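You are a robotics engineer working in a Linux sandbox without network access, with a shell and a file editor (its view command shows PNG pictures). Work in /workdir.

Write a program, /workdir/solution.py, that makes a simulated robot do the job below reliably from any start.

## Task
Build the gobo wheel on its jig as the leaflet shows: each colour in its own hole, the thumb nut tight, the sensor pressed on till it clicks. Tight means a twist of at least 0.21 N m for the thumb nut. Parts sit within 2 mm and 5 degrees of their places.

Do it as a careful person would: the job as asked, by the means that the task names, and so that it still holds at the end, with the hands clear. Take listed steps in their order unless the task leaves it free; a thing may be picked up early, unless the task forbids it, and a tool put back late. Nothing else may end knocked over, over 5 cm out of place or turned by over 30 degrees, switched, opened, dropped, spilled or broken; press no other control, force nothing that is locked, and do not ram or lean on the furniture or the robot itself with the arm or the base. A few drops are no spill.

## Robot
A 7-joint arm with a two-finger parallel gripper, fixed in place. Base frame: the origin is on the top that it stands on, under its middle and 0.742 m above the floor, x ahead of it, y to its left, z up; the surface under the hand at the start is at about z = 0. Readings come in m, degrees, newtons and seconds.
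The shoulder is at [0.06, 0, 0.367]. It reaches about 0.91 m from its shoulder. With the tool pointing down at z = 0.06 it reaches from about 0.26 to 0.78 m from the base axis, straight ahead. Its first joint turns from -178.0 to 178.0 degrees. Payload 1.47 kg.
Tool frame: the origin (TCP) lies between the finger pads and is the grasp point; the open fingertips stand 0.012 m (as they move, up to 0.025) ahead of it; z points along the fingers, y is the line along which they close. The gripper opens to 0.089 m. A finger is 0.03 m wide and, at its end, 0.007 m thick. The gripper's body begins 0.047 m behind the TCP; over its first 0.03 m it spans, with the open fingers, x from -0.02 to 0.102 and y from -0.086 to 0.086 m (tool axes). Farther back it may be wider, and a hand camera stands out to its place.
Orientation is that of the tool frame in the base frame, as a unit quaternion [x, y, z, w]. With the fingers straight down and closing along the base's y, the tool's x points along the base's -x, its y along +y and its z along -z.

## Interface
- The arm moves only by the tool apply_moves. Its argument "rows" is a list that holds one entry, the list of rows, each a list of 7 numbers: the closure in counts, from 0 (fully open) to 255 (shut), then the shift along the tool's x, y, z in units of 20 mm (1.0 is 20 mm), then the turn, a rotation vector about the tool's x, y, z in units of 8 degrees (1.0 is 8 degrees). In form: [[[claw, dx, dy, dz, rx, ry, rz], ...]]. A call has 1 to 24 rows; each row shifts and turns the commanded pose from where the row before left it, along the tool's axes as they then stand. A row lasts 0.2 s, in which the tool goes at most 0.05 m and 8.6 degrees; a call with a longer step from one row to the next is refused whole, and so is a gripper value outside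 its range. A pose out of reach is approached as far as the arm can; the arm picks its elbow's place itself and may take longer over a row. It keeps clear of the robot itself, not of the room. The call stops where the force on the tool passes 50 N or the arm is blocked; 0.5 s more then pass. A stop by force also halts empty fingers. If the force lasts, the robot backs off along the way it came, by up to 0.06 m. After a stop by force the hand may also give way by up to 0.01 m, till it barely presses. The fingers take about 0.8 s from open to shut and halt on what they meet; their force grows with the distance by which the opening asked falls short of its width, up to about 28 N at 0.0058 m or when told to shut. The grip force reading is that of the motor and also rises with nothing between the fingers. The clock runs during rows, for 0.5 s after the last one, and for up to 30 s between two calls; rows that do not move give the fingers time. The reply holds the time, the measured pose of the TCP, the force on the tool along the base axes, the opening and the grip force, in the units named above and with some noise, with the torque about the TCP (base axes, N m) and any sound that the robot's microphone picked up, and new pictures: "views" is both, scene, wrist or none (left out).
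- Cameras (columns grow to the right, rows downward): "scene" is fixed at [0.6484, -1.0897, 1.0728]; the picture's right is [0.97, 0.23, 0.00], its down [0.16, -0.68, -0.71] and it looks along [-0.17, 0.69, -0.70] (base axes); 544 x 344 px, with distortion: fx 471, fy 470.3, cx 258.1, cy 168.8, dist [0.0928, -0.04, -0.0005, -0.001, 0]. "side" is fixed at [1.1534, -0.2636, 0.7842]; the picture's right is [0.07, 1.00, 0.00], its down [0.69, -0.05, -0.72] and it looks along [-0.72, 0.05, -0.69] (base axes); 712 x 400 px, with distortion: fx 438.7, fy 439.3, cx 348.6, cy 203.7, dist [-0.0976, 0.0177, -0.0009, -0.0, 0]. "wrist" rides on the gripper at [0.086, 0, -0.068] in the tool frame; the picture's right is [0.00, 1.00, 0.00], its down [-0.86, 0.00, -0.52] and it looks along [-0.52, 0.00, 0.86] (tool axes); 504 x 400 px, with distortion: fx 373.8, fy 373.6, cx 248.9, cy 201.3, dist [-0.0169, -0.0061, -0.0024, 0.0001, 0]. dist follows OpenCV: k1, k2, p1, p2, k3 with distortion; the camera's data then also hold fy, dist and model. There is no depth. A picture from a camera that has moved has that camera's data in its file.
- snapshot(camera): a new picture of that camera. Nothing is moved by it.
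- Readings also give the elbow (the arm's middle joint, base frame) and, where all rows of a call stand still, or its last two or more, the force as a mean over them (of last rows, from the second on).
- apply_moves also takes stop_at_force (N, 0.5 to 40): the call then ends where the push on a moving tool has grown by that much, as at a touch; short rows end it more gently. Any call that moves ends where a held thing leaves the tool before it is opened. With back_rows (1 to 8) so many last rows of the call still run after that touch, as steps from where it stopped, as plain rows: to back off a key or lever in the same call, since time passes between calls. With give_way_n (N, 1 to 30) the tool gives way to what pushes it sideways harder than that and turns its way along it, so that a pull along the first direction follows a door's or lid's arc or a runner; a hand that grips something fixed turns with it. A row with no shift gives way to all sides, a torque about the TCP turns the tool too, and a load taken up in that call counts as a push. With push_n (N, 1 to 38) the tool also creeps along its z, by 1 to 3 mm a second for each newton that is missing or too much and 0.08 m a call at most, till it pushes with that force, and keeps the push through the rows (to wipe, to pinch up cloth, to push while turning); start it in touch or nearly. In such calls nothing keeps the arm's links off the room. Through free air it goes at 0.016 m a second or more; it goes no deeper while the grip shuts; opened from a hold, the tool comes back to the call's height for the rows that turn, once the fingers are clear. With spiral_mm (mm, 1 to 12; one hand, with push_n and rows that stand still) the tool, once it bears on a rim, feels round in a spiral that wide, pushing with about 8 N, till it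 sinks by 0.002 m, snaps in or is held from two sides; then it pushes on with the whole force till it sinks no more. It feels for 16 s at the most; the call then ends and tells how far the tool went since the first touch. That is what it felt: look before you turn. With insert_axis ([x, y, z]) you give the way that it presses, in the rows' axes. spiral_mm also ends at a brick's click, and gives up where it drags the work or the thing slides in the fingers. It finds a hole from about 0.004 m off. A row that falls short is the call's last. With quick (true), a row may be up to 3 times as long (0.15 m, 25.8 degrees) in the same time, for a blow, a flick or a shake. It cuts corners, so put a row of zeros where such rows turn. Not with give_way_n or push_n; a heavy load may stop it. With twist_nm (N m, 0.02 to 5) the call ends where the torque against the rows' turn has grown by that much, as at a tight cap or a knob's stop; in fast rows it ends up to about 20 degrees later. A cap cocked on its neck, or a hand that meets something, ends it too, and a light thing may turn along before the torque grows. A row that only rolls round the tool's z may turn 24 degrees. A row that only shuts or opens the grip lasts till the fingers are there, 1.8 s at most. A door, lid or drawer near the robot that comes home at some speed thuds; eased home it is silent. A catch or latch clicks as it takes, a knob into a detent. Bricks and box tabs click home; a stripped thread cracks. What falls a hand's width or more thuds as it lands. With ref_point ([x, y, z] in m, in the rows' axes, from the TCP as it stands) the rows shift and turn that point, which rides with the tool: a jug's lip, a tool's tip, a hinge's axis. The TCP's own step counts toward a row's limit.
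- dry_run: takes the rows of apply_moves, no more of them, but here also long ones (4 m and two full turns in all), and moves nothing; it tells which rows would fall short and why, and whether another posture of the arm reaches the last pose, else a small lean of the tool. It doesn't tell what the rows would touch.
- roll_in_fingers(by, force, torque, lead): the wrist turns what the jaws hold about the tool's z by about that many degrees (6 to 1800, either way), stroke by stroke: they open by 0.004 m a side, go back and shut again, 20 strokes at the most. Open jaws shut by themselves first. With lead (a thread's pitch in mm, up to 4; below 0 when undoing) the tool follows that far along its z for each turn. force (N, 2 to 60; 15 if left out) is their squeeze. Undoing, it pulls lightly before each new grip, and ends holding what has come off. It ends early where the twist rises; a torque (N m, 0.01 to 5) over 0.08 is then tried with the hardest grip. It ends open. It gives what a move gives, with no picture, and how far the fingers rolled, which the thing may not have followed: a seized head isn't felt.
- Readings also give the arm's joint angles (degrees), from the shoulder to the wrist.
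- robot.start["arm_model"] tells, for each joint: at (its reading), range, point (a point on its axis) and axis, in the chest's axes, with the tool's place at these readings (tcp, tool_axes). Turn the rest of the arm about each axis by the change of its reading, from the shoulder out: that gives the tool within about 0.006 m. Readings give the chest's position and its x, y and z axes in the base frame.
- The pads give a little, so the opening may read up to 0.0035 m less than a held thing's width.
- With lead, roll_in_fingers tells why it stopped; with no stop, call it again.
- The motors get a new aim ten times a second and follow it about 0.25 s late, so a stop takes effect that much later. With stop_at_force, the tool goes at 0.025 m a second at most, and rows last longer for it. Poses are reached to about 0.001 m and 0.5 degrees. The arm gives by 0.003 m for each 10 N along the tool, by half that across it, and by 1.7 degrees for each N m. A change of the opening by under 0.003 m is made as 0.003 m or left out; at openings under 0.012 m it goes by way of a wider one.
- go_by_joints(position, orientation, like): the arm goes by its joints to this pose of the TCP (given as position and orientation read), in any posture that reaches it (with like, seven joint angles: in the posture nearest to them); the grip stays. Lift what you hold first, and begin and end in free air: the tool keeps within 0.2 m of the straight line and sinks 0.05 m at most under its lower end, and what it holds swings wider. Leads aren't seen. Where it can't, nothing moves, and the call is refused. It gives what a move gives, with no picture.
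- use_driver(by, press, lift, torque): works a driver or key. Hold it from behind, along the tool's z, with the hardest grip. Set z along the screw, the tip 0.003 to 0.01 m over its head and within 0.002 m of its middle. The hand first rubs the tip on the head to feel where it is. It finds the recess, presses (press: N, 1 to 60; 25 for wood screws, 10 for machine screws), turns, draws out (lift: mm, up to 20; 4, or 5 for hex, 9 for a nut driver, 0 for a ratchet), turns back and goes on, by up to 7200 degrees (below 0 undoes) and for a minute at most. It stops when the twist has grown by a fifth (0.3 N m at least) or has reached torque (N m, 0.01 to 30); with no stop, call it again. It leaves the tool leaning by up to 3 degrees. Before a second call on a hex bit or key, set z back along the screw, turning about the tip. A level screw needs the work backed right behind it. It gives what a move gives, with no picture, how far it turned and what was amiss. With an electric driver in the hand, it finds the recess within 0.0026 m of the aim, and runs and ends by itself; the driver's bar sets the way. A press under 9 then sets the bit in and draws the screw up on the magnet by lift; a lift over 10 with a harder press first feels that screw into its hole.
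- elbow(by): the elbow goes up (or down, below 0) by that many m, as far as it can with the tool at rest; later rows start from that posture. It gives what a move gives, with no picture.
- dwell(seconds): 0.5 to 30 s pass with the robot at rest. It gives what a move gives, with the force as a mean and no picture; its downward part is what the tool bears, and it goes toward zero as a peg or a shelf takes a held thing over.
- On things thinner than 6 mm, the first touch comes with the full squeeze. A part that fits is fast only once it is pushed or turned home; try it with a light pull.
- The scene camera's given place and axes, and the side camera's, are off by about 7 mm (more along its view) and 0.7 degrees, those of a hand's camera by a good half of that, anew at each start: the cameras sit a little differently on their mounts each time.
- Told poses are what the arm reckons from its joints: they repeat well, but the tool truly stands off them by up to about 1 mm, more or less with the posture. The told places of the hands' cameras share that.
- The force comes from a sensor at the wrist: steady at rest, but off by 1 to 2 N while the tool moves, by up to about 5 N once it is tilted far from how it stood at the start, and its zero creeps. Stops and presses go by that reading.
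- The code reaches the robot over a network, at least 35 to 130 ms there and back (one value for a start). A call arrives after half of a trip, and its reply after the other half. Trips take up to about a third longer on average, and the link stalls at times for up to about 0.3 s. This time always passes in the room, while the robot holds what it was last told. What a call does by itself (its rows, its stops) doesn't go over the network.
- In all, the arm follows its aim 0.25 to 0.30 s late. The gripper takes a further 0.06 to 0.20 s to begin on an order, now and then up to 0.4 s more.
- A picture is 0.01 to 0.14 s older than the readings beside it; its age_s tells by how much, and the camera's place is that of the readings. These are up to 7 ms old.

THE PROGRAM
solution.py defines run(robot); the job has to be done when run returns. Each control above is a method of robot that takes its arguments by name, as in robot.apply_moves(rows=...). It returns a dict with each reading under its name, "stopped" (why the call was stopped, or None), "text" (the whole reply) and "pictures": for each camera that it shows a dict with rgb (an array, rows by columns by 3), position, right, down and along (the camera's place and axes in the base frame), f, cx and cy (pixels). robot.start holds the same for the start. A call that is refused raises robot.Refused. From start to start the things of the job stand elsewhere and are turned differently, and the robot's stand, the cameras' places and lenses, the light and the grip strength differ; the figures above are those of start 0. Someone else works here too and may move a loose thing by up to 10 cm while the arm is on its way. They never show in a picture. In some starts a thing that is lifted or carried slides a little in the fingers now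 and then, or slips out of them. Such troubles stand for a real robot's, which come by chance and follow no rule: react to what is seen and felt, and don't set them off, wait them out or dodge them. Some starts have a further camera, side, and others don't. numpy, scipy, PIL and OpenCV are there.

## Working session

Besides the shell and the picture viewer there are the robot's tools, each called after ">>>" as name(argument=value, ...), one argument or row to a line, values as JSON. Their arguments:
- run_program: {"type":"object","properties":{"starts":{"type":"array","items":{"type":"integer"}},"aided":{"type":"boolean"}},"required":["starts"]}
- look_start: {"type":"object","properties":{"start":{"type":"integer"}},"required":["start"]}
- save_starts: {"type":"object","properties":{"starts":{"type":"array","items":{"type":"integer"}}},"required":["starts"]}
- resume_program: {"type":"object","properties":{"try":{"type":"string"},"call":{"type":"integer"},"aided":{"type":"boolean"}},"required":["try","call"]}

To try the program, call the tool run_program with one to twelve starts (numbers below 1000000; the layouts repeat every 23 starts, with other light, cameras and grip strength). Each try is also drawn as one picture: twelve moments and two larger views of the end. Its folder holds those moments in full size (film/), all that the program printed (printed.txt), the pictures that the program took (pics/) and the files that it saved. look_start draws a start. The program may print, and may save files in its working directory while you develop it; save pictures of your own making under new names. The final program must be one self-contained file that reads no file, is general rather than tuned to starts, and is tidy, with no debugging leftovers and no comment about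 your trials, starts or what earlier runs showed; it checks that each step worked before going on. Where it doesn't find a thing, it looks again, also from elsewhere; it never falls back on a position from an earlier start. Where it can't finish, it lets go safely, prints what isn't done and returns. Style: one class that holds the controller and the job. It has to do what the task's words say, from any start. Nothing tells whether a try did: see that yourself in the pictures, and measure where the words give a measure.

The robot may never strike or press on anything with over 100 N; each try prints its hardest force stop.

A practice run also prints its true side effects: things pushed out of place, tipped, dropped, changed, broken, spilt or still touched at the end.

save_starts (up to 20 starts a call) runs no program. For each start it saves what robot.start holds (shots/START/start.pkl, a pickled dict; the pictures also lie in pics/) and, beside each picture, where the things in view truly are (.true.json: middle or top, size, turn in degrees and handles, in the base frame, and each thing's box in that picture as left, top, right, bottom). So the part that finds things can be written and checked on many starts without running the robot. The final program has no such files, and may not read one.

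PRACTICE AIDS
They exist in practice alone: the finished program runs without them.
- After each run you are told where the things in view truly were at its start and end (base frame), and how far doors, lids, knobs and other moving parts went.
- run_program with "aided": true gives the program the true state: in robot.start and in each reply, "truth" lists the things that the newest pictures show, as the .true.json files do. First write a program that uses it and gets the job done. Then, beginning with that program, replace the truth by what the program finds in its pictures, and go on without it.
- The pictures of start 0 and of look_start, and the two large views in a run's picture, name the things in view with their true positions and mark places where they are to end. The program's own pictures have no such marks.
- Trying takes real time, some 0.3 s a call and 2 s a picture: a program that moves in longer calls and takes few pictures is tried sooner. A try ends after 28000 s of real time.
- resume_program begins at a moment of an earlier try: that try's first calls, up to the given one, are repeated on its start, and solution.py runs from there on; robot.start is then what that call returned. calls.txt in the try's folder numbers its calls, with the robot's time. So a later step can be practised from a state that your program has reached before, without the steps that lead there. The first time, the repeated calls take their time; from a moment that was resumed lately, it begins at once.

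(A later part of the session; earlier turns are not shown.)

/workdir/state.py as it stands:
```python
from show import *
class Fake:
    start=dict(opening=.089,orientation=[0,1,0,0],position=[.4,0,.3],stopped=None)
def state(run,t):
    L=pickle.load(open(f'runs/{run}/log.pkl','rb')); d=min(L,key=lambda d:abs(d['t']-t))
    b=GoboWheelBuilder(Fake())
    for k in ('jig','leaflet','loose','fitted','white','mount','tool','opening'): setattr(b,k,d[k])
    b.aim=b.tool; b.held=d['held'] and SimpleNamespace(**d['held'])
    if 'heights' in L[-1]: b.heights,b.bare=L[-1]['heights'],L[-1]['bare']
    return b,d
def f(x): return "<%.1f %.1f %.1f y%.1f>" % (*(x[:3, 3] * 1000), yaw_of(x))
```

```bash
cd /workdir; pkill -f t16.py; ps aux --sort=-%cpu | head -5; wc -l src/*; cat mk.sh build.sh; cat src/a_head.py
```

```text
USER       PID %CPU %MEM    VSZ   RSS TTY      STAT START   TIME COMMAND
root        51  1.3  0.0      0     0 ?        S    20:44   1:03 [kswapd0]
root      1726  0.8  0.0      0     0 ?        I    21:55   0:03 [kdamond.0]
root         1  0.4  0.3  64704 12916 ?        S<Ll 20:44   0:18 /process_api --firecracker-init --addr 0.0.0.0:2024 --max-ws-buffer-size 32768 --block-local-connections --log-vsock-port 5002 --control-vsock-port 5001 --listen-vsock-port 2024 --tcp-readiness-only --auth-required
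  200 src/a_head.py
  496 src/b_vision.py
  207 src/c_plan.py
  659 src/d_job.py
   84 src/z_dev.py
 1646 total
#!/bin/bash
# mk.sh [extra.py]: dev build
cd /workdir && cat src/[a-y]_*.py src/z_dev.py > solution.py && ./build.sh
if [ -n "$1" ]; then python3 - "$1" <<'P'
import sys
s=open('solution.py').read(); open('solution.py','w').write(s.replace('#EXTRA',open(sys.argv[1]).read()))
P
fi
python3 -c "import solution"
#!/bin/bash
cd /workdir && cat src/[a-y]_*.py > ${1:-core.py}
"""Builds the gobo wheel on its jig, guided by the wrist camera and the force sensor.

Lengths are in metres and angles in degrees, except that shapes are written in mm.
A frame is a 4 x 4 matrix.  A hand pose is (x, y, z, yaw, tilt): the camera side of the hand
faces yaw, the fingers lean that way by tilt, and they always close along a level line.
"""
from collections import Counter
from contextlib import suppress
from itertools import product
from types import SimpleNamespace

import cv2
import numpy as np
from scipy.optimize import least_squares, linear_sum_assignment
from scipy.spatial import ConvexHull
from scipy.spatial.transform import Rotation

MM = 0.001
REACH = np.array([-0.3, -0.9]), np.array([0.96, 0.9])
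FAINT_EDGE = 3.0
FARTHEST_SHIFT = 0.12
MAP_CELL = 0.01
UNKNOWN_HEIGHT = 0.15
MOUNT_DOUBT = (3, 3, 8, 0.5, 0.5, 0.5)
HELD_DOUBT = (3, 0.3, 3, 0.3, 4, 1)


# ---------------------------------------------------------------- frames and shapes

def frame(x=0.0, y=0.0, z=0.0, yaw=0.0, pitch=0.0, roll=0.0):
    result = np.eye(4)
    result[:3, :3] = Rotation.from_euler("ZYX", [yaw, pitch, roll], degrees=True).as_matrix()
    result[:3, 3] = x, y, z
    return result


def hand_frame(pose):
    x, y, z, yaw, tilt = pose
    return frame(x, y, z, yaw, -tilt, 180.0)


def moved(place, points):
    return np.asarray(points) @ place[:3, :3].T + place[:3, 3]


def yaw_of(place):
    return np.degrees(np.arctan2(place[1, 0], place[0, 0]))


def apart(first, second):
    return np.linalg.norm(first[:2, 3] - second[:2, 3])


def standing(place):
    """Whether a part stands upright on the table itself."""
    return place[2, 2] > np.cos(np.radians(8)) and place[2, 3] < 0.0035


def wrapped(angle, period=360.0):
    return (angle + period / 2) % period - period / 2


def unit(vectors):
    return vectors / np.linalg.norm(vectors, axis=-1, keepdims=True)


def polar(radius, angle):
    return radius * np.array([np.cos(np.radians(angle)), np.sin(np.radians(angle))])


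def ring(radius, z, centre=(0, 0), count=32):
    """Edge samples of a level circle: rows of a point and its tangent."""
    out = polar(1.0, np.arange(count) * 360 / count).T
    points = np.c_[centre + radius * out, np.full(count, z)]
    return np.c_[points * MM, -out[:, 1], out[:, 0], np.zeros(count)]


def line(start, end, count):
    start, along = np.array(start, float), np.subtract(end, start)
    points = start + np.linspace(0.12, 0.88, count)[:, None] * along
    return np.c_[points * MM, np.tile(along / np.linalg.norm(along), (count, 1))]


def flank(radius, z0, z1):
    """Upright lines all round a drum, of which those seen in profile are its outline."""
    return np.vstack([line((*polar(radius, angle), z0), (*polar(radius, angle), z1), 9) for angle in range(0, 360, 15)])


def rectangle(x0, x1, half_y, z, count):
    corners = [(x0, -half_y, z), (x1, -half_y, z), (x1, half_y, z), (x0, half_y, z)]
    return np.vstack([line(corners[i - 1], corners[i], count) for i in range(4)])


def box(xs, ys, zs):
    """Corners of a convex solid."""
    return np.array(list(product(xs, ys, zs)), float) * MM


def drum(radius, z0, z1, centre=(0, 0)):
    return np.vstack([ring(radius, z, centre, 16)[:, :3] for z in (z0, z1)])


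# ---------------------------------------------------------------- the job, as the leaflet shows it

HOLE_ORDER = ["red", "white", "green", "orange", "purple", "yellow", "blue", "pink"]
GOBO_STEPS = ["orange", "green", "white", "red", "pink", "blue", "yellow", "purple"]
STEPS = ["carrier", *GOBO_STEPS, "disc", "collar", "nut", "sensor"]
PLATES = ["carrier", "disc"]
HOLES = {colour: polar(56, 40 * (i + 1)) for i, colour in enumerate(HOLE_ORDER)}

JIG_EDGES = np.vstack([
    rectangle(-100, 116.5, 75, 8, 16), rectangle(-28.5, 28.5, 28.5, 50, 6), ring(22, 58),
    rectangle(81.5, 106.5, 12.5, 61.6, 4),
    *[ring(3.6, 9.8, centre, 8) for centre in product((-88, 104.3), (-63, 63))]])
JIG_BODY = [box((-100, 116.5), (-75, 75), (0, 8)), box((-29, 29), (-29, 29), (0, 58)),
            box((81.5, 106.5), (-12.5, 12.5), (0, 61.6))]
JIG_PEGS = [box((89, 99), (-7, 7), (60, 70)), drum(5, 58, 110)]
ABOVE_SPINDLE = 0.116

CARRIER_ROUND = np.vstack([ring(77.7, 4, count=64), ring(19.3, 16), ring(5.4, 16, count=12)])
CARRIER_EDGES = np.vstack([
    CARRIER_ROUND, ring(3.2, 16, (0, -14), 16), ring(10.6, 4, (56, 0)),
    *[ring(13.9, 4, centre, 20) for centre in HOLES.values()]])
DISC_ROUND = np.vstack([ring(43.3, 3, count=48), ring(15.5, 13, count=24), ring(5.3, 13, count=12)])
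DISC_EDGES = np.vstack([DISC_ROUND, *[ring(7.6, 3, polar(28.85, 60 * i), 12) for i in range(6)]])
SENSOR_EDGES = np.vstack([rectangle(-9.75, 9.75, 11.75, 21, 8), rectangle(-22, -9.75, 4.3, 10, 4)])
SENSOR_UNDER = np.vstack([
    rectangle(-5.2, 5.2, 7.2, 0, 5), rectangle(-22, -9.75, 4.3, 2.5, 4),
    *[line((-22, y, 2.5), (-22, y, 10), 4) for y in (-4.3, 4.3)],
    *[line((x, y, 0), (x, y, 21), 6) for x, y in product((-9.75, 9.75), (-11.75, 11.75))]])


def part(edges, foot, under, probe, solids, grips, seat, hue=None, outline=None, period=0):
    """What is known of a part.

    edges: those of its top; foot: the lower rim of what is gripped; under: those that show once it has fallen;
    outline: edges that look alike at any yaw; period: of its yaw, 0 if round;
    probe: where its colour shows; hue: None for a white, grey or black part;
    grips: width between the jaws, height of the fingertips, and the hand's yaws against the part;
    seat: where its foot ends, in the frame of the jig.
    """
    corners = np.vstack(solids)
    return SimpleNamespace(
        edges=edges, foot=foot, rims=np.vstack([edges, foot, *under]),
        outline=edges if outline is None else outline, period=period,
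        probe=probe[:, :3], hue=hue, solids=solids, seat=np.array(seat) * MM,
        grips=[(width * MM, tips * MM, turns) for width, tips, turns in grips],
        corners=corners, radius=np.hypot(*corners[:, :2].T).max(), middle=np.array([0, 0, corners[:, 2].max() / 2]))


ANY_YAW = range(0, 360, 10)
GOBO_EDGES = np.vstack([ring(16, 18), ring(11.9, 18)])
GOBO_HUES = dict(red=1, orange=23, yellow=53, green=127, blue=222, purple=266, pink=329, white=None)
PARTS = {
    **{colour: part(GOBO_EDGES, ring(16, 6), [ring(12.8, 0), flank(16.3, 6, 18)], ring(14, 18),
                    [drum(16, 6, 18), drum(13.4, 0, 6)], [(32, 8.5, ANY_YAW)], (*HOLES[colour], 56), hue)
       for colour, hue in GOBO_HUES.items()},
    "carrier": part(CARRIER_EDGES, ring(19.3, 4), [], ring(33, 4), [drum(77.7, 0, 4), drum(19.3, 0, 16)],
                    [(38.6, 6.5, ANY_YAW)], (0, 0, 58), outline=CARRIER_ROUND, period=360),
    "disc": part(DISC_EDGES, ring(15.5, 3), [], ring(40, 3), [drum(43.3, 0, 3), drum(15.5, 0, 13)],
                 [(31, 5.5, ANY_YAW)], (0, 0, 74), outline=DISC_ROUND, period=60),
    "collar": part(np.vstack([ring(10.7, 10), ring(5.2, 10, count=20)]), ring(10.7, 0),
                   [ring(5.2, 0, count=20), flank(10.7, 0, 10)], ring(8, 10), [drum(10.7, 0, 10)],
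                   [(21.4, 2.5, ANY_YAW)], (0, 0, 87)),
    "nut": part(np.vstack([ring(14.6, 13), ring(5.25, 13, count=20)]), ring(14.6, 3),
                [ring(8.2, 0), ring(5.25, 0, count=20), flank(14.8, 3, 13)], ring(10, 13),
                [drum(14.6, 3, 13), drum(8.2, 0, 3)], [(29.2, 4, ANY_YAW)], (0, 0, 97), hue=45),
    "sensor": part(SENSOR_EDGES, rectangle(-9.75, 9.75, 11.75, 0, 8), [SENSOR_UNDER], ring(6, 21),
                   [box((-9.75, 9.75), (-11.75, 11.75), (0, 21)), box((-22, 0), (-4.3, 4.3), (2.5, 10))],
                   [(23.5, 7, (0, 180)), (19.5, 12.5, (90, 270))], (94, 0, 62), hue=185,
                   outline=ring(11, 21), period=360),
}
SENSOR_LAMP = ring(0.7, 21.5, (3.9, 6.2), 4)[:, :3]


def on_leaflet(across, up):
    return across, -96.5 + up * 0.5, 4.5 + up * 0.866


LEAFLET_EDGES = np.vstack([
    *[line(on_leaflet(-250, up), on_leaflet(250, up), 12) for up in (0, 94, 182, 270, 300)],
    *[line(on_leaflet(across, -20), on_leaflet(across, 300), 12) for across in (-210, 0, 210)]])
LEAFLET_PRINT = np.array([(*on_leaflet(across, up), 0, 0, 0) for across in np.linspace(-175, 175, 7)
                          for up in (45, 138, 226, 275)]) * MM
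LEAFLET_NORMAL = np.array([0, -0.866, 0.5])
LEAFLET_SOLID = np.array([(x, y, z) for x in (-212, 212)
                          for y, z in ((-102, 0), (50, 268), (60, 268), (100, 0))]) * MM
STAND_SOLIDS = [box((-140, 140), (-130, 217), (68, 104)), drum(112, 0, 70),
                drum(75, 100, 430, (60, 0)), drum(50, 100, 900, (-110, 170))]


def fingertip(opening):
    """How far the fingertips stand ahead of the TCP."""
    return np.interp(opening / MM, [0, 16, 30, 37, 47, 68, 89], [24.5, 25.4, 25, 24.6, 23.4, 19.5, 12.6]) * MM


def finger_solids(opening):
    outline = ((0, 0), (7, 0), (14, 24), (14, 60), (0, 60))
    return [np.array([(x * MM, side * (opening / 2 + y * MM), fingertip(opening) - back * MM)
                      for x in (-15, 15) for y, back in outline]) for side in (1, -1)]
```

```bash
cd /workdir; cat src/d_job.py
```

```text
# ---------------------------------------------------------------- the controller and the job

WIDE_OPEN = 0.089
NUT_PITCH, NUT_TRAVEL, NUT_TORQUE = 1.5, 2160, 0.3      # mm, degrees, N m


class Slipped(Exception):
    """The held part has left the fingers."""


class GoboWheelBuilder:
    """Drives the arm, keeps track of the things on the table and works through the leaflet's steps."""

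    def __init__(self, robot):
        self.robot = robot
        self.claw = 0
        self.mount = np.eye(4)          # correction to the wrist camera's told place
        self.jig = self.leaflet = self.white = self.bare = None
        self.heights = np.zeros(level_grid(*REACH, MAP_CELL).shape[:2])
        self.loose = {}                 # name: where the part was last seen
        self.fitted = {}                # name: where the part sits on the jig
        self.held = None
        self.heard = []
        self.take(robot.start)

    # ------------------------------------------------------------ moving

    def take(self, reply, aim=None):
        """Notes a reply.  Rows count from the commanded pose, which readings show only with some scatter."""
        self.reply, self.opening = reply, reply["opening"]
        self.heard.append(str(reply.get("heard")))
        self.tool = np.eye(4)
        self.tool[:3, :3] = Rotation.from_quat(reply["orientation"]).as_matrix()
        self.tool[:3, 3] = reply["position"]
        miss = np.linalg.inv(self.tool if aim is None else aim) @ self.tool
        if aim is None or reply["stopped"] or np.linalg.norm(miss[:3, 3]) > 0.003:
            self.aim = self.tool
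        else:
            self.aim = aim @ nudge(0.3 * np.r_[miss[:3, 3], Rotation.from_matrix(miss[:3, :3]).as_rotvec()])
        if self.held and (self.opening < self.held.width - 0.004 or "left the tool" in str(reply["stopped"])):
            self.loose[self.held.name], self.held = frame(*self.tool[:2, 3]), None
            raise Slipped
        return reply

    def rows_through(self, tools):
        rows = []
        for before, after in zip([self.aim, *tools], tools):
            step = np.linalg.inv(before) @ after
            turn = Rotation.from_matrix(step[:3, :3]).as_rotvec(degrees=True)
            rows.append([self.claw, *(step[:3, 3] / 0.02).tolist(), *(turn / 8).tolist()])
        return rows

    def follow(self, tools, **options):
        """Moves through the tool frames, one to a row; tells why it was stopped, if it was."""
        for first in range(0, len(tools), 24):
            batch = tools[first:first + 24]
            if self.take(self.robot.apply_moves(rows=[self.rows_through(batch)], **options), batch[-1])["stopped"]:
                return self.reply["stopped"]
        return None

    def straight(self, pose, step=0.02, **options):
        change = np.linalg.inv(self.aim) @ hand_frame(pose)
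        change = np.r_[change[:3, 3], Rotation.from_matrix(change[:3, :3]).as_rotvec()]
        count = int(max(np.linalg.norm(change[:3]) / step, np.degrees(np.linalg.norm(change[3:])) / 6)) + 1
        return self.follow([self.aim @ nudge(change * (i + 1) / count) for i in range(count)], **options)

    def feel(self, pose, force=5.0):
        """Goes slowly toward a pose; true if something was touched on the way."""
        return bool(self.straight(pose, step=0.004, stop_at_force=force))

    def rise(self, by):
        self.straight(raised(pose_of(self.aim), by), step=0.012)

    def set_jaws(self, opening):
        """Opens to about that width; 0 grips as hard as the hand can."""
        self.claw = round(np.interp(opening / MM, [0, 16.1, 29.9, 46.9, 68, 88.9], [255, 210, 170, 120, 60, 0]))
        self.follow([self.aim])

    def solids(self, but=None, jig=(*JIG_BODY, *JIG_PEGS)):
        """The known things as convex solids in the base frame."""
        things = [(self.jig, jig), (self.leaflet, [LEAFLET_SOLID])]
        things += [(place, PARTS[name].solids) for name, place in {**self.loose, **self.fitted}.items()
                   if name != but]
        return [moved(place, solid) for place, solids in things if place is not None for solid in solids]

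    def room(self, poses, opening=None, but=None, cargo=False):
        points = hand_points(self.opening if opening is None else opening)
        if cargo and self.held:
            corners = PARTS[self.held.name].corners
            points = np.vstack([points, *(moved(self.held.grip, corners * [k, k, 1]) for k in (1, 0.7, 0.4, 0.1))])
        return gaps(poses, points, self.solids(but), self.heights)

    def crowding(self, poses, opening=None, but=None, least=0.002):
        """A cost for each hand pose: low with room to spare, infinite if it doesn't fit or is out of reach."""
        gap, unknown, in_reach = self.room(poses, opening, but)
        cost = (np.maximum(0.012 - gap[:, :-1], 0) ** 2).sum(1) / 0.004 ** 2 + unknown / 0.005
        cost += np.array([(about_arm(pose)[3] / 90) ** 2 for pose in poses])
        return np.where(in_reach & (gap[:, :-1].min(1) > least) & (gap[:, -1] > 0), cost, np.inf)

    def route(self, goal):
        """The lowest way to a hand pose that keeps clear of things, or None."""
        start, options = pose_of(self.aim), []
        ends, unknown_at_ends, _ = self.room([start, goal], cargo=True)
        wanted = np.minimum(ends.min(0) - 0.002, 0.02)
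        for way in ways(start, goal):
            gap, unknown, in_reach = self.room(swing(way, 0.012, 5), cargo=True)
            if in_reach[3:].all() and (gap.min(0) > np.minimum(wanted, 0.004)).all():
                options.append((max((wanted - gap.min(0)).max(), unknown.max() - unknown_at_ends.max()), way))
                if options[-1][0] <= 0:
                    break
        return min(options, key=lambda option: option[0])[1] if options else None

    def travel(self, goal, then=None):
        """Goes to a hand pose, if the arm can get there and on to a further one."""
        way = self.route(goal)
        if way is None:
            return False
        coarse = swing(way + ([] if then is None else [then]), 0.15, 30)
        coarse = coarse[np.unique(np.linspace(0, len(coarse) - 1, 24).round().astype(int))]
        if "fall short" in self.robot.dry_run(rows=[self.rows_through([hand_frame(p) for p in coarse])])["text"]:
            return False
        if self.follow([hand_frame(pose) for pose in swing(way, 0.04, 8)]) and not self.held:
            self.rise(0.05)
        return np.linalg.norm(self.tool[:3, 3] - goal[:3]) < 0.01

    def travel_to_best(self, poses, costs, lead_in=lambda pose: pose):
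        """Goes to the lead-in of the cheapest pose that can be reached; gives its index, or None."""
        order = [index for index in np.argsort(costs)[:12] if np.isfinite(costs[index])]
        if order and abs(self.reply["joint angles"][2]) > 45 and abs(pose_of(self.aim)[4]) < 15:
            self.take(self.robot.elbow(by=0.3))
        for fresh_posture in (False, True):
            if order and fresh_posture:
                self.unwind()
            for index in order:
                if self.travel(lead_in(poses[index]), poses[index]):
                    return index
        return None

    def unwind(self):
        """Rises and brings the arm into its plain upright posture."""
        direction = np.clip(bearing(self.tool[:3, 3])[1], -90, 90)
        goal = pose_at(0.45, direction, 0.45, tilt=10)
        if self.jig is None or not self.travel(goal):
            self.rise(max(0.45 - self.tool[2, 3], 0))
        quaternion = Rotation.from_matrix(hand_frame(goal)[:3, :3]).as_quat()
        with suppress(self.robot.Refused):
            self.take(self.robot.go_by_joints(position=goal[:3].tolist(), orientation=quaternion.tolist(),
                                              like=[direction, -10, 0, 100, 0, 70, 0]))

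    # ------------------------------------------------------------ looking

    def look(self):
        """A wrist picture taken at rest, with the fingers struck out."""
        self.follow([self.aim], views="wrist")
        view = make_view(self.reply["pictures"]["wrist"])
        view.camera = view.camera @ self.mount
        return covered(view, [moved(self.tool, solid) for solid in finger_solids(self.opening)], 1)

    def look_wide(self):
        if self.claw:
            self.set_jaws(WIDE_OPEN)
        return self.look()

    def look_at(self, point, distance, sides):
        """Pictures of a point from as near each side (twist and tilt) as the arm has room for."""
        choices = np.array(list(product((1, 1.25, 1.6), range(-120, 121, 30), (-15, 0, 15, 31, 45))))
        poses = [looking_at(point, distance * further, twist, tilt) for further, twist, tilt in choices]
        costs, views = self.crowding(poses, WIDE_OPEN, least=0.015) * 0.1, []
        for side in sides:
            index = self.travel_to_best(poses, costs + np.abs(choices - [1, *side]) @ [4, 1 / 30, 1 / 20])
            if index is not None:
                views.append(self.look_wide())
                costs[(choices[:, 1:] == choices[index, 1:]).all(1)] = np.inf
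        return views

    def survey(self, offset=0.0):
        """Pictures of the whole table in reach, from well above everything on it."""
        inner = [pose_at(0.45, direction + offset, 0.42, tilt=10) for direction in range(-90, 91, 45)]
        outer = [pose_at(0.62, direction - offset, 0.42, tilt=31) for direction in range(85, -86, -34)]
        return [self.look_wide() for pose in inner + outer if self.travel(pose)]

    def study_table(self):
        """Finds jig, leaflet and parts, and sets the camera's mount right on the jig."""
        views = []
        for offset in (0, 17, -17):
            views += self.survey(offset)
            clear = [covered(view, STAND_SOLIDS) for view in views]
            (jig, jig_score), (leaflet, leaflet_score) = find_jig(clear), find_leaflet(clear)
            if jig_score > 0.38 and leaflet_score > 0.35:
                break
        else:
            raise RuntimeError("the jig or the leaflet was not found")
        self.jig, self.leaflet, self.white = jig, leaflet, paper_white(clear, leaflet)

        close = self.look_at(jig[:3, 3] + [0, 0, 0.04], 0.27, [(-90, 15), (0, 15), (90, 15)])
        close += self.look_at(jig[:3, 3] + [0, 0, 0.05], 0.19, [(0, 0)])
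        close = [covered(view, STAND_SOLIDS) for view in close]
        self.jig, self.mount = calibrate(close, jig)
        for view in views + close:
            view.camera = view.camera @ self.mount
        if shows(close, JIG_EDGES, self.jig) < 0.45:
            raise RuntimeError("the jig does not look as expected")

        self.find_parts(views)
        known = STAND_SOLIDS + self.solids()
        near_jig = np.vstack([moved(self.jig, ring(radius, 0, count=60)[:, :3]) for radius in (140, 170, 200)])
        colours = [colour_at(covered(view, known), near_jig) for view in close]
        self.heights, self.bare = map_table(views, known, np.median(colours, 0) + 1)

    def find_parts(self, views):
        """Notes the loose parts that the views show, and gives their names."""
        names = [name for name in STEPS if name not in self.fitted and not (self.held and self.held.name == name)]
        fixed = STAND_SOLIDS + [moved(self.leaflet, LEAFLET_SOLID)]
        fixed += [moved(self.jig, each) for each in JIG_BODY + JIG_PEGS]
        fixed += [moved(place, each) for name, place in self.fitted.items() for each in PARTS[name].solids]
        found = [sight for view in views
                 for sight in sightings(covered(view, fixed, 1), names, self.white, self.loose)]
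        places = {name: sight.place for name, sight in identify(found, names, self.loose).items()}
        self.loose.update(places)
        return set(places)

    def fallen_in(self, views, name, spots, step):
        solids = STAND_SOLIDS + self.solids(name, JIG_BODY)
        return find_fallen(views, name, spots, step, self.white, self.jig, solids) if views else []

    def examine(self, name, middle):
        """Looks closely from three sides at how a part lies, and notes that; false if it isn't there."""
        views = self.look_at(middle, 0.16 + PARTS[name].radius, [(-120, 0), (0, 0), (120, 0)])
        spots = layers(around(frame(*middle), 0.01, 0.002), middle[2] + np.arange(-0.01, 0.011, 0.002))
        options = self.fallen_in(views, name, spots, 15)
        if not options or options[0][1] < 0.45:
            return False
        place = options[0][0]
        if name == "collar" and place[2, 2] < 0:
            place = place @ frame(*2 * PARTS[name].middle, roll=180)
        if standing(place):
            place = frame(*place[:2, 3], 0.0, yaw_of(place))
            place = settle_on(views, name, place)[0] if name in PLATES else place
        self.loose[name] = place
        return True

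    def search(self, name):
        """Looks for a part, in any attitude, around its last known place and then all over the table."""
        last = self.loose.pop(name, None)
        for offset in (None, 17, 0, -17)[last is None:]:
            if offset is None:
                views = self.look_at(last[:3, 3], 0.36, [(-90, 0), (0, 15), (90, 0)])
                spots = layers(around(last, 0.17, 0.004), np.arange(0.005, 0.125, 0.004))
            else:
                views = self.survey(offset)
                spots = layers(level_grid(*REACH, 0.004).reshape(-1, 3), (0.007, 0.011, 0.016))
            places = [self.loose.pop(name)] if name in self.find_parts(views) else []
            places = [place for place, score in self.fallen_in(views, name, spots, 30) if score > 0.15] + places
            for _ in range(4):
                if places and self.examine(name, moved(places[0], PARTS[name].middle)):
                    return
                places = [place for place in places if apart(place, places[0]) > 0.025]
        raise RuntimeError(f"{name} was not found")

    # ------------------------------------------------------------ taking parts

    def seat(self, name):
        """Where a part belongs; a gobo's hole goes with the carrier."""
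        base = self.fitted["carrier"] if name in HOLES else self.jig
        return frame(*moved(base, PARTS[name].seat * [1, 1, 0])[:2], PARTS[name].seat[2], yaw_of(self.jig))

    def seat_poses(self, name, grip):
        """The hand poses that bring a part, held in that way, to its seat, and their costs."""
        poses = [pose_of(self.seat(name) @ frame(yaw=turn) @ np.linalg.inv(grip))
                 for turn in range(0, 360, PARTS[name].period or 10)]
        return poses, self.crowding(poses, self.held.width + 0.007 if self.held else 0.046, least=0.0)

    def grasps(self, name):
        """The ways to take a part: hand pose, width, opening, whether it can go on the jig so, and cost."""
        place, found = self.loose[name], []
        for (width, tips, turns), tilt in product(PARTS[name].grips, (0, 12, -12, 22, -22, 32, -32, 42, 50)):
            if tilt and min((each.cost for each in found), default=np.inf) < 10 + abs(tilt) / 5:
< truncated lines 280-355 >
...d.grip, held.seen = seen @ np.linalg.inv(held.seen) @ held.grip, seen
        return abs(held.grip[2, 2]) > np.cos(np.radians(8))

    def let_go(self):
        """Opens a little and draws straight back; gives where the part was left."""
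        held, self.held = self.held, None
        place = self.tool @ held.grip
        self.set_jaws(held.width + 0.007)
        self.straight(drawn_back(pose_of(self.aim), 0.036), step=0.012)
        return place

    def set_aside(self):
        """Puts the held part down, as near upright as may be, on a bare spot from which it is easy to take."""
        name, grip, grid = self.held.name, self.held.grip, level_grid(*REACH, MAP_CELL)
        rest = best_rest(name, grip, hand_points(self.held.width))
        radius = np.linalg.norm(grid[..., :2] - SHOULDER[:2], axis=2)
        for _ in range(3):
            free = np.uint8(self.bare)
            for corners in STAND_SOLIDS + self.solids():
                cv2.fillConvexPoly(free, cv2.convexHull(np.int32(np.round((corners[:, :2] - REACH[0]) / MAP_CELL))), 0)
            spare = cv2.distanceTransform(free, cv2.DIST_L2, 5) * MAP_CELL - PARTS[name].radius
            spots = grid[::2, ::2][((spare > 0.03) & (radius > 0.3) & (radius < 0.64))[::2, ::2]]
            if not len(spots):
                break
            poses = np.array([(*spot[:2], rest.height, bearing(spot)[1], rest.tilt) for spot in spots])
            poses[:, :2] = [2 * pose[:2] - moved(hand_frame(pose) @ grip, PARTS[name].middle)[:2] for pose in poses]
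            costs = np.linalg.norm(spots - self.tool[:3, 3], axis=1) / 0.05
            costs += np.maximum(0.06 - sample(np.float32(spare), (spots[:, :2] - REACH[0]) / MAP_CELL), 0) / 0.006
            costs += self.crowding(poses, self.held.width + 0.016, least=-0.001)
            for tilt in (0,) if rest.upright else (-30, 50):
                onward = [grasp_pose(frame(*spot), 0.032, 0.006, bearing(spot)[1], tilt) for spot in spots]
                costs += np.minimum(self.crowding(onward, 0.048), 50)
            index = self.travel_to_best(poses, costs, lambda pose: raised(pose, 0.03))
            if index is None:
                break
            self.feel(raised(poses[index], -0.012), 4)
            if self.tool[2, 3] < rest.height + 0.007:
                place = self.let_go()
                self.loose[name] = frame(*place[:2, 3], 0.0, yaw_of(place)) if rest.upright else place
                return
            self.bare &= np.linalg.norm(grid - spots[index], axis=2) > PARTS[name].radius
            self.rise(0.03)
        raise RuntimeError(f"there is no free spot to put {name} down")

    def take_fallen(self, name, tried):
        """One attempt to grip a part that lies in any attitude and to draw it clear; true if it is held."""
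        place, best = self.loose[name], {}
        grasps = fallen_grasps(name, place)
        for first in range(0, len(grasps), 300):
            batch = grasps[first:first + 300]
            if len(best) >= 12 and batch[0].cost > min(each.cost for each in best.values()):
                break
            for width in {each.width for each in batch}:
                alike = [each for each in batch if each.width == width]
                costs = np.maximum(*(self.crowding([drawn_back(each.pose, back) for each in alike], width + 0.009,
                                                   least=0.001) for back in (0, 0.035)))
                for each, cost in zip(alike, costs):
                    each.cost += cost / 2 + sum(3 * (np.abs(wrapped(each.pose - pose))[3:] < 20).all() for pose in tried)
                    side = tuple(each.pose[3:])
                    if each.cost < (best[side].cost if side in best else np.inf):
                        best[side] = each
        grasps = sorted(best.values(), key=lambda each: each.cost)
        if not grasps:
            raise RuntimeError(f"there is no room to take {name} where it has fallen")
        self.set_jaws(grasps[0].width + 0.009)
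        index = self.travel_to_best([each.pose for each in grasps], [each.cost for each in grasps],
                                    lambda pose: drawn_back(pose, 0.036))
        if index is None:
            raise RuntimeError(f"{name} has fallen out of reach")
        pose, width = grasps[index].pose, grasps[index].width
        tried.append(pose)
        self.set_jaws(width + 0.009)
        if not self.feel(pose) or np.linalg.norm(self.tool[:3, 3] - pose[:3]) < 0.003:
            self.set_jaws(0)
            if abs(self.opening - width - 0.001) < 0.004:
                grip = np.linalg.inv(self.tool) @ self.loose.pop(name)
                self.held = SimpleNamespace(name=name, width=width, grip=grip)
            else:
                self.set_jaws(width + 0.009)
        if self.held and apart(place, self.jig) < 0.012:
            self.feel(raised(pose, max(ABOVE_SPINDLE + 0.005 - place[2, 3], 0.01)), 15)
        else:
            self.feel(drawn_back(pose, 0.036), 15)
        return bool(self.held)

    def recover(self, name):
        """Finds a part that is not where it was thought to be, and stands it on the table if it has fallen."""
        tried = []
        for _ in range(8):
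            self.search(name)
            if standing(self.loose[name]):
                return
            with suppress(Slipped):
                if self.take_fallen(name, tried):
                    self.set_aside()
                    tried.clear()
        raise RuntimeError(f"{name} could not be stood up")

    def pick(self, name):
        """Takes a part in a way in which it can go on the jig, moving it to a better spot first if need be."""
        tried = []
        for _ in range(8):
            if name not in self.loose or not standing(self.loose[name]) or len(tried) in (2, 5):
                self.recover(name)
            grasp = self.take_up(name, tried)
            if grasp and grasp.direct:
                return
            if grasp:
                self.set_aside()
                tried.clear()
        raise RuntimeError(f"{name} could not be gripped")

    # ------------------------------------------------------------ fitting parts

    def follow_carrier(self, view):
        """Measures the carrier anew, as it has some play on its drive pin."""
        hiding = [moved(place, solid) for name, place in self.fitted.items() if name != "carrier"
                  for solid in PARTS[name].solids]
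        if self.held:
            hiding += [moved(self.tool @ self.held.grip, solid) for solid in PARTS[self.held.name].solids]
        self.fitted["carrier"], _ = fit([covered(view, hiding, 2)], CARRIER_EDGES, self.fitted["carrier"],
                                        (1, 1, 0, 0, 0, 2), reaches=(6, 4, 2, 2))

    def foot_above_seat(self):
        return (self.tool @ self.held.grip)[2, 3] - PARTS[self.held.name].seat[2]

    def lower_onto_seat(self, name):
        """Lines the held part up over its seat and lowers it by feel; true once it sits."""
        hover = (0.017 if name in HOLES else 0.014 if name == "sensor" else ABOVE_SPINDLE - PARTS[name].seat[2])
        rest = 0.009 if name == "nut" else 0.001 if name == "sensor" else 0.0
        poses, costs = self.seat_poses(name, self.held.grip)
        index = self.travel_to_best(poses, costs, lambda pose: raised(pose, hover))
        for attempt in range(3):
            if index is None:
                return False
            view = self.look()
            if not self.check_grip(view):
                return False
            if name in HOLES:
                self.follow_carrier(view)
            poses, costs = self.seat_poses(name, self.held.grip)
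            pose = poses[index]
            if not np.isfinite(costs[index]):
                return False
            self.straight(raised(pose, hover - 0.003))
            self.feel(raised(pose, rest - 0.003), 4)
            if self.foot_above_seat() > rest + 0.0025 and attempt:
                self.follow([self.aim] * 2, push_n=6, spiral_mm=3)
                self.feel(raised(pose_of(self.aim), -self.foot_above_seat() + rest - 0.003), 4)
            if self.foot_above_seat() < rest + 0.0025:
                return True
            self.straight(raised(pose, hover), step=0.01)
        return False

    def sits_right(self, name, view, yaw):
        """Looks, from further sides if need be, whether a part sits where it belongs, and notes the answer."""
        views, sides = [view], [(60, 25), (-60, 25)]
        while views:
            if name in HOLES:
                self.fitted[name] = self.seat(name)
                self.follow_carrier(views[0])
            seat = frame(*self.seat(name)[:3, 3], yaw)
            seen, score = locate(views[0], name, seat, around(seat, 0.005, 0.0005))
            colour = colour_at(views[0], moved(seen, PARTS[name].probe)) / self.white
            if score > 0.4 and apart(seen, seat) < 0.0028 and not (name in HOLES and rules_out(name, colour)):
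                self.fitted[name] = seen
                return True
            self.fitted[name] = seat
            views = self.look_at(seat[:3, 3], 0.2, [sides.pop()]) if sides else []
        self.loose[name] = self.fitted.pop(name)
        return False

    def all_sit_right(self, names):
        view = (self.look_at(self.jig[:3, 3] + [0, 0, 0.07], 0.24, [(0, 25)]) or [self.look()])[0]
        return all([self.sits_right(name, view, yaw_of(self.fitted[name])) for name in names])

    def square_carrier(self):
        """Turns the carrier to the middle of its play on the drive pin."""
        width, tips, turns = PARTS["carrier"].grips[0]
        for _ in range(4):
            self.set_jaws(width + 0.008)
            poses = [grasp_pose(self.fitted["carrier"], width, tips, turn, 0) for turn in turns]
            costs = self.crowding(poses, width + 0.008, "carrier", least=0.0)
            index = self.travel_to_best(poses, costs, lambda pose: raised(pose, 0.04))
            if index is None:
                return
            self.follow_carrier(self.look())
            askew = wrapped(yaw_of(self.fitted["carrier"]) - yaw_of(self.jig))
            if abs(askew) < 0.7:
                return
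            pose = np.r_[self.jig[:2, 3], poses[index][2:]]
            if not self.feel(pose):
                self.set_jaws(0)
                self.follow([frame(*self.jig[:2, 3], yaw=-askew) @ frame(*-self.jig[:2, 3]) @ self.aim])
                self.set_jaws(width + 0.008)
                turn = self.jig @ frame(yaw=-askew) @ np.linalg.inv(self.jig)
                self.fitted = {name: turn @ place for name, place in self.fitted.items()}
            self.rise(0.04)

    def tighten_nut(self):
        """Runs the nut down the spindle; true if the twist rose past what is asked only at the thread's end."""
        width, self.held, rolled = self.held.width, None, 0.0
        self.set_jaws(width + 0.008)
        self.straight(grasp_pose(self.jig @ frame(z=0.106), width, 0.004, yaw_of(self.aim) - yaw_of(self.jig), 0))
        for _ in range(8):
            self.take(self.robot.roll_in_fingers(by=720, force=20, torque=NUT_TORQUE, lead=NUT_PITCH))
            rolled += abs(self.reply["fingers rolled"])
            if self.reply["stopped"]:
                break
        tight = "rose to the torque" in str(self.reply["stopped"])
        if tight and rolled < 0.75 * NUT_TRAVEL:
            self.take(self.robot.roll_in_fingers(by=-min(rolled + 180, 1800), force=20, torque=2 * NUT_TORQUE,
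                                                 lead=-NUT_PITCH))
            tight = False
        self.set_jaws(width + 0.012)
        self.rise(0.036)
        return tight

    def press_sensor(self):
        """Presses on the sensor with the shut fingertips, harder and harder; true once it has clicked."""
        top = moved(self.fitted["sensor"], 2 * PARTS["sensor"].middle)
        pose = np.r_[top + [0, 0, fingertip(0.0)], pose_of(self.aim)[3], 0]
        if not self.travel(raised(pose, 0.03)):
            return False
        self.set_jaws(0)
        self.straight(raised(pose, 0.008))
        self.heard.clear()
        self.feel(raised(pose, -0.003), 4)
        for force in (15, 25, 32, 38):
            if not self.clicked():
                self.follow([self.aim] * 4, push_n=force)
        self.straight(raised(pose, 0.036), step=0.012)
        return self.clicked()

    def clicked(self):
        return any(word in sound for sound in self.heard for word in ("snap", "click"))

    def fit_part(self, name):
        """One attempt to bring a part from the table to its seat; one that goes astray is stood on the table again."""
        try:
            self.pick(name)
            if not self.lower_onto_seat(name):
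                self.set_aside()
                return
        except Slipped:
            self.recover(name)
            return
        if name == "nut":
            if self.tighten_nut():
                self.fitted[name] = self.seat(name)
                return
            self.loose[name] = self.seat(name)
        else:
            yaw = yaw_of(self.let_go())
            if self.sits_right(name, self.look(), yaw):
                if name == "sensor" and not any(self.press_sensor() for _ in range(3)):
                    self.loose[name] = self.fitted.pop(name)
                    raise RuntimeError("the sensor did not click")
                return
        self.recover(name)

    def to_do(self):
        return [name for name in STEPS if name not in self.fitted]

    def build(self):
        self.unwind()
        self.study_table()
        attempts = Counter()
        while self.to_do():
            name = self.to_do()[0]
            attempts[name] += 1
            if attempts[name] > 6:
                raise RuntimeError(f"{name} could not be fitted")
            if name == "disc":
                if not self.all_sit_right(GOBO_STEPS):
                    continue
                self.square_carrier()
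            self.fit_part(name)
        if not self.all_sit_right([*GOBO_STEPS, "nut", "sensor"]):
            raise RuntimeError("the finished wheel does not look right")

    def stand_down(self):
        """Puts down what the hand still holds, and takes the hand clear."""
        with suppress(RuntimeError, Slipped, self.robot.Refused):
            if self.held:
                self.set_aside()
        with suppress(Slipped, self.robot.Refused):
            if self.held:
                self.feel(raised(pose_of(self.aim), -self.tool[2, 3]), 4)
                self.let_go()
        with suppress(self.robot.Refused):
            self.rise(max(0.25 - self.tool[2, 3], 0))

    def run(self):
        try:
            self.build()
            print("The gobo wheel is built.")
        except (RuntimeError, self.robot.Refused) as trouble:
            print(f"Stopped: {trouble}. Not done: {', '.join(self.to_do())}.")
        finally:
            self.stand_down()


def run(robot):
    GoboWheelBuilder(robot).run()
```

```bash
cd /workdir; sed -n 276,358p src/d_job.py; cat src/z_dev.py
```

```text
        """The ways to take a part: hand pose, width, opening, whether it can go on the jig so, and cost."""
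        place, found = self.loose[name], []
        for (width, tips, turns), tilt in product(PARTS[name].grips, (0, 12, -12, 22, -22, 32, -32, 42, 50)):
            if tilt and min((each.cost for each in found), default=np.inf) < 10 + abs(tilt) / 5:
                continue
            poses = [grasp_pose(place, width, tips, turn, tilt) for turn in turns]
            onward = np.full(len(poses), 10 + abs(tilt) / 5)
            for i, pose in enumerate(poses if not tilt else []):
                grip = np.linalg.inv(hand_frame(pose)) @ place
                onward[i] = min(self.seat_poses(name, grip)[1].min() / 2, 10) if PARTS[name].period == 360 else 0
            for spare, penalty in ((0.016, 0), (0.008, 2)):
                costs = np.maximum(*(self.crowding([drawn_back(pose, back) for pose in poses], width + spare, name)
                                     for back in (0, 0.035)))
                found += [SimpleNamespace(pose=pose, width=width, opening=width + spare, direct=more < 10,
                                          cost=cost + more + penalty)
                          for pose, cost, more in zip(poses, costs, onward) if np.isfinite(cost)]
        return found

    def come_near(self, name, distance, shunned):
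        """Brings the hand that far in front of the best grasp of a part; gives the grasp, or None."""
        grasps = self.grasps(name)
        costs = [each.cost + shunned(each.pose) for each in grasps]
        if grasps and distance < 0.1:
            self.set_jaws(grasps[np.argmin(costs)].opening)
        index = self.travel_to_best([each.pose for each in grasps], costs, lambda pose: drawn_back(pose, distance))
        if index is None:
            return None
        if distance < 0.1 and abs(self.opening - grasps[index].opening) > 0.003:
            self.set_jaws(grasps[index].opening)
        return grasps[index]

    def take_up(self, name, tried):
        """One attempt to grip a part and lift it, from another side than those tried; gives the grasp, or None."""
        def shunned(pose):
            return sum(2 * (abs(wrapped(pose[3] - yaw)) < 35) for yaw in tried)

        if not self.come_near(name, 0.12, shunned) or name not in self.find_parts([self.look()]):
            self.recover(name)
        before, facing = self.loose[name], yaw_of(self.aim)
        grasp = self.come_near(name, 0.036, lambda pose: shunned(pose) + abs(wrapped(pose[3] - facing)) / 45)
        if not grasp:
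            raise RuntimeError(f"the hand can't get at {name}")
        tried.append(grasp.pose[3])
        place, score = locate(self.look(), name, before, around(before, 0.006, 0.0005))
        if score < 0.4:
            return None
        pose = grasp.pose + np.r_[place[:3, 3] - before[:3, 3], wrapped(yaw_of(place) - yaw_of(before)), 0]
        self.straight(drawn_back(pose, 0.03))
        if not self.feel(pose):
            self.set_jaws(0)
            if abs(self.opening - grasp.width) < 0.003 and self.note_grip(name, grasp.width, place):
                self.rise(0.03)
                return grasp
            self.set_jaws(grasp.opening)
        self.straight(drawn_back(pose, 0.04))
        return None

    def note_grip(self, name, width, place):
        """Measures how the part, still standing, sits between the closed fingers; false if it isn't the part."""
        view, to_tool, along, across = self.look(), np.linalg.inv(self.tool), *self.tool[:3, :2].T * [1, 1, 0]
        spot = place[:3, 3] - across * moved(to_tool, place[:3, 3])[1]
        place, score = locate(view, name, place, spot + np.outer(np.arange(-6, 6.1, 0.5), unit(along)) * MM)
        colour = colour_at(view, moved(place, PARTS[name].probe)) / self.white
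        if score < 0.3 or (name in HOLES and rules_out(name, colour)):
            return False
        if name == "sensor":
            squared = yaw_of(place) - wrapped(yaw_of(place) - yaw_of(self.tool), 90)
            place = frame(*place[:3, 3] - across * moved(to_tool, place[:3, 3])[1], squared)
        seen, _ = locate_held(view, name, place, self.tool)
        self.held = SimpleNamespace(name=name, width=width, grip=to_tool @ place, seen=to_tool @ seen)
        del self.loose[name]
        return True

    def check_grip(self, view):
        """Follows a part that has slid in the fingers; false if it has swung too far to be fitted so."""
        held = self.held
        seen = np.linalg.inv(self.tool) @ locate_held(view, held.name, self.tool @ held.seen, self.tool)[0]
        change = np.linalg.inv(held.seen) @ seen
        if np.linalg.norm(change[:3, 3]) > 0.0012 or change[2, 2] < np.cos(np.radians(3)):
            held.grip, held.seen = seen @ np.linalg.inv(held.seen) @ held.grip, seen
        return abs(held.grip[2, 2]) > np.cos(np.radians(8))

    def let_go(self):


# ---- development instrumentation (not in the final program)
import pickle as _pk, time as _time, functools as _ft
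np.set_printoptions(precision=4, suppress=True, linewidth=220)
_B = GoboWheelBuilder
import builtins as _bi
_TR = []
def print(*a):
    _TR.append(" ".join(map(str, a)))
    if str(a[0]).startswith(("Stopped", "The gobo", "LOST")): _bi.print(*a)
_LOG = []
def _f(x):
    if isinstance(x, np.ndarray) and x.shape == (4, 4):
        return "<%.1f %.1f %.1f y%.1f t%.1f>" % (*(x[:3, 3] * 1000), yaw_of(x), np.degrees(np.arccos(np.clip(x[2, 2], -1, 1))))
    if isinstance(x, np.ndarray) and x.shape == (5,):
        return "(%.1f %.1f %.1f y%.1f t%.1f tw%.0f)" % (*(x[:3] * 1000), x[3], x[4], about_arm(x)[3])
    if isinstance(x, SimpleNamespace):
        return "view" if hasattr(x, "rgb") else "{" + " ".join(f"{k}={_f(v)}" for k, v in vars(x).items()) + "}"
    if isinstance(x, float): return "%.4f" % x
    if isinstance(x, (list, tuple)) and len(x) > 4: return f"[{len(x)}]"
    if isinstance(x, (list, tuple)): return "[" + " ".join(map(_f, x)) + "]"
    return str(x)[:150]
def _trace(name, after=None):
    inner = getattr(_B, name, None)
    if inner is None: return
    def outer(self, *a, **k):
        t0 = _time.process_time()
        r = inner(self, *a, **k)
        print("%6.1f" % self.reply["time_s"], name, *[_f(x) for x in a if not callable(x)], "->", _f(r), after(self) if after else "", "cpu%.1f" % (_time.process_time() - t0))
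        return r
    setattr(_B, name, outer)
_pos = lambda s: _f(pose_of(s.tool)) + " F" + str(s.reply["contact_force"]) + " o%.1f" % (s.opening * 1000)
_trace("travel", lambda s: "q" + str([round(q) for q in s.reply["joint angles"]]))
_trace("feel", lambda s: _pos(s) + (" foot%.1f" % (s.foot_above_seat() * 1000) if s.held else ""))
for _n in ("note_grip", "check_grip"): _trace(_n, lambda s: _f(s.held) + " o%.1f" % (s.opening * 1000))
_trace("follow_carrier", lambda s: _f(np.linalg.inv(s.jig) @ s.fitted["carrier"]))
_trace("study_table", lambda s: f"jig {_f(s.jig)} mount {s.mount[:3,3]*1000} {Rotation.from_matrix(s.mount[:3,:3]).as_rotvec(degrees=True)} white {s.white}\n" + " ".join(f"{n}{_f(p)}" for n, p in s.loose.items()))
for _n in ("find_parts", "search", "take_up", "set_aside", "lower_onto_seat", "let_go", "sits_right", "unwind", "recover", "examine", "take_fallen", "tighten_nut", "press_sensor", "all_sit_right", "square_carrier", "fit_part"): _trace(_n)
_locate = locate
def locate(view, name, place, span):
    r = _locate(view, name, place, span); print("   locate", name, (r[0][:2, 3] - place[:2, 3]) * 1000, "%.1f %.2f" % (wrapped(yaw_of(r[0]) - yaw_of(place)), r[1])); return r
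_lh = locate_held
def locate_held(view, name, place, tool):
    r = _lh(view, name, place, tool); print("   HELD", name, (r[0][:3, 3] - place[:3, 3]) @ tool[:3, :3] * 1000, "%.1f %.2f" % (np.degrees(np.arccos(min(1, r[0][:3, 2] @ place[:3, 2]))), r[1])); return r
_ff = find_fallen
def find_fallen(views, name, spots, step, *a):
    t0 = _time.process_time(); r = _ff(views, name, spots, step, *a); top = []
    for p, s in r:
        if len(top) < 3 and all(apart(p, q) > .008 or p[:3, 2] @ q[:3, 2] < .8 for q, _ in top): top.append((p, s))
    print("   fallen", name, len(views), step, *["%s %.2f" % (_f(p), s) for p, s in top], "cpu%.0f" % (_time.process_time() - t0)); return r
_route = _B.route
def _route2(self, goal):
    w = _route(self, goal)
    if w is not None and self.held: print("   WAY", len(w), "%.3f" % max(p[2] for p in w))
    return w
_B.route = _route2
_look = _B.look
def _look2(self):
    v = _look(self)
    _LOG.append(dict(t=self.reply["time_s"], pic={**self.reply["pictures"]["wrist"], "rgb": cv2.imencode(".jpg", np.uint8(self.reply["pictures"]["wrist"]["rgb"]), [cv2.IMWRITE_JPEG_QUALITY, 95, cv2.IMWRITE_JPEG_SAMPLING_FACTOR, cv2.IMWRITE_JPEG_SAMPLING_FACTOR_444])[1]}, tool=self.tool, opening=self.opening, mount=self.mount, truth=self.reply.get("truth"),
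                     held=self.held and dict(vars(self.held)), loose=dict(self.loose), fitted=dict(self.fitted), jig=self.jig, leaflet=self.leaflet, white=self.white, note=getattr(self, 'note', None)))
    return v
_B.look = _look2
_take = _B.take
def _take2(self, reply, aim=None):
    if reply.get("heard"): print("   HEARD", reply["heard"], reply["time_s"])
    if reply.get("stopped") and "as much as was asked" not in reply["stopped"]: print("   STOPPED", reply["stopped"], reply["time_s"])
    if "elbow" in reply["text"][:60]: print("   ELBOW", reply["time_s"], reply["joint angles"])
    if "fingers rolled" in reply: print("   ROLLED", reply["fingers rolled"], reply["position"])
    name = self.held and self.held.name
    try: return _take(self, reply, aim)
    except Slipped:
        print("LOST", name, reply["time_s"], reply["position"]); raise
_B.take = _take2
def _main(b): b.run()
#EXTRA
def run(robot):
    b = GoboWheelBuilder(robot)
    try:
        _main(b)
    finally:
        if _LOG: _LOG[-1].update(heights=b.heights, bare=b.bare)
        _pk.dump(_LOG, open("log.pkl", "wb")); open("trace.txt", "w").write("\n".join(_TR) + "\n")
```

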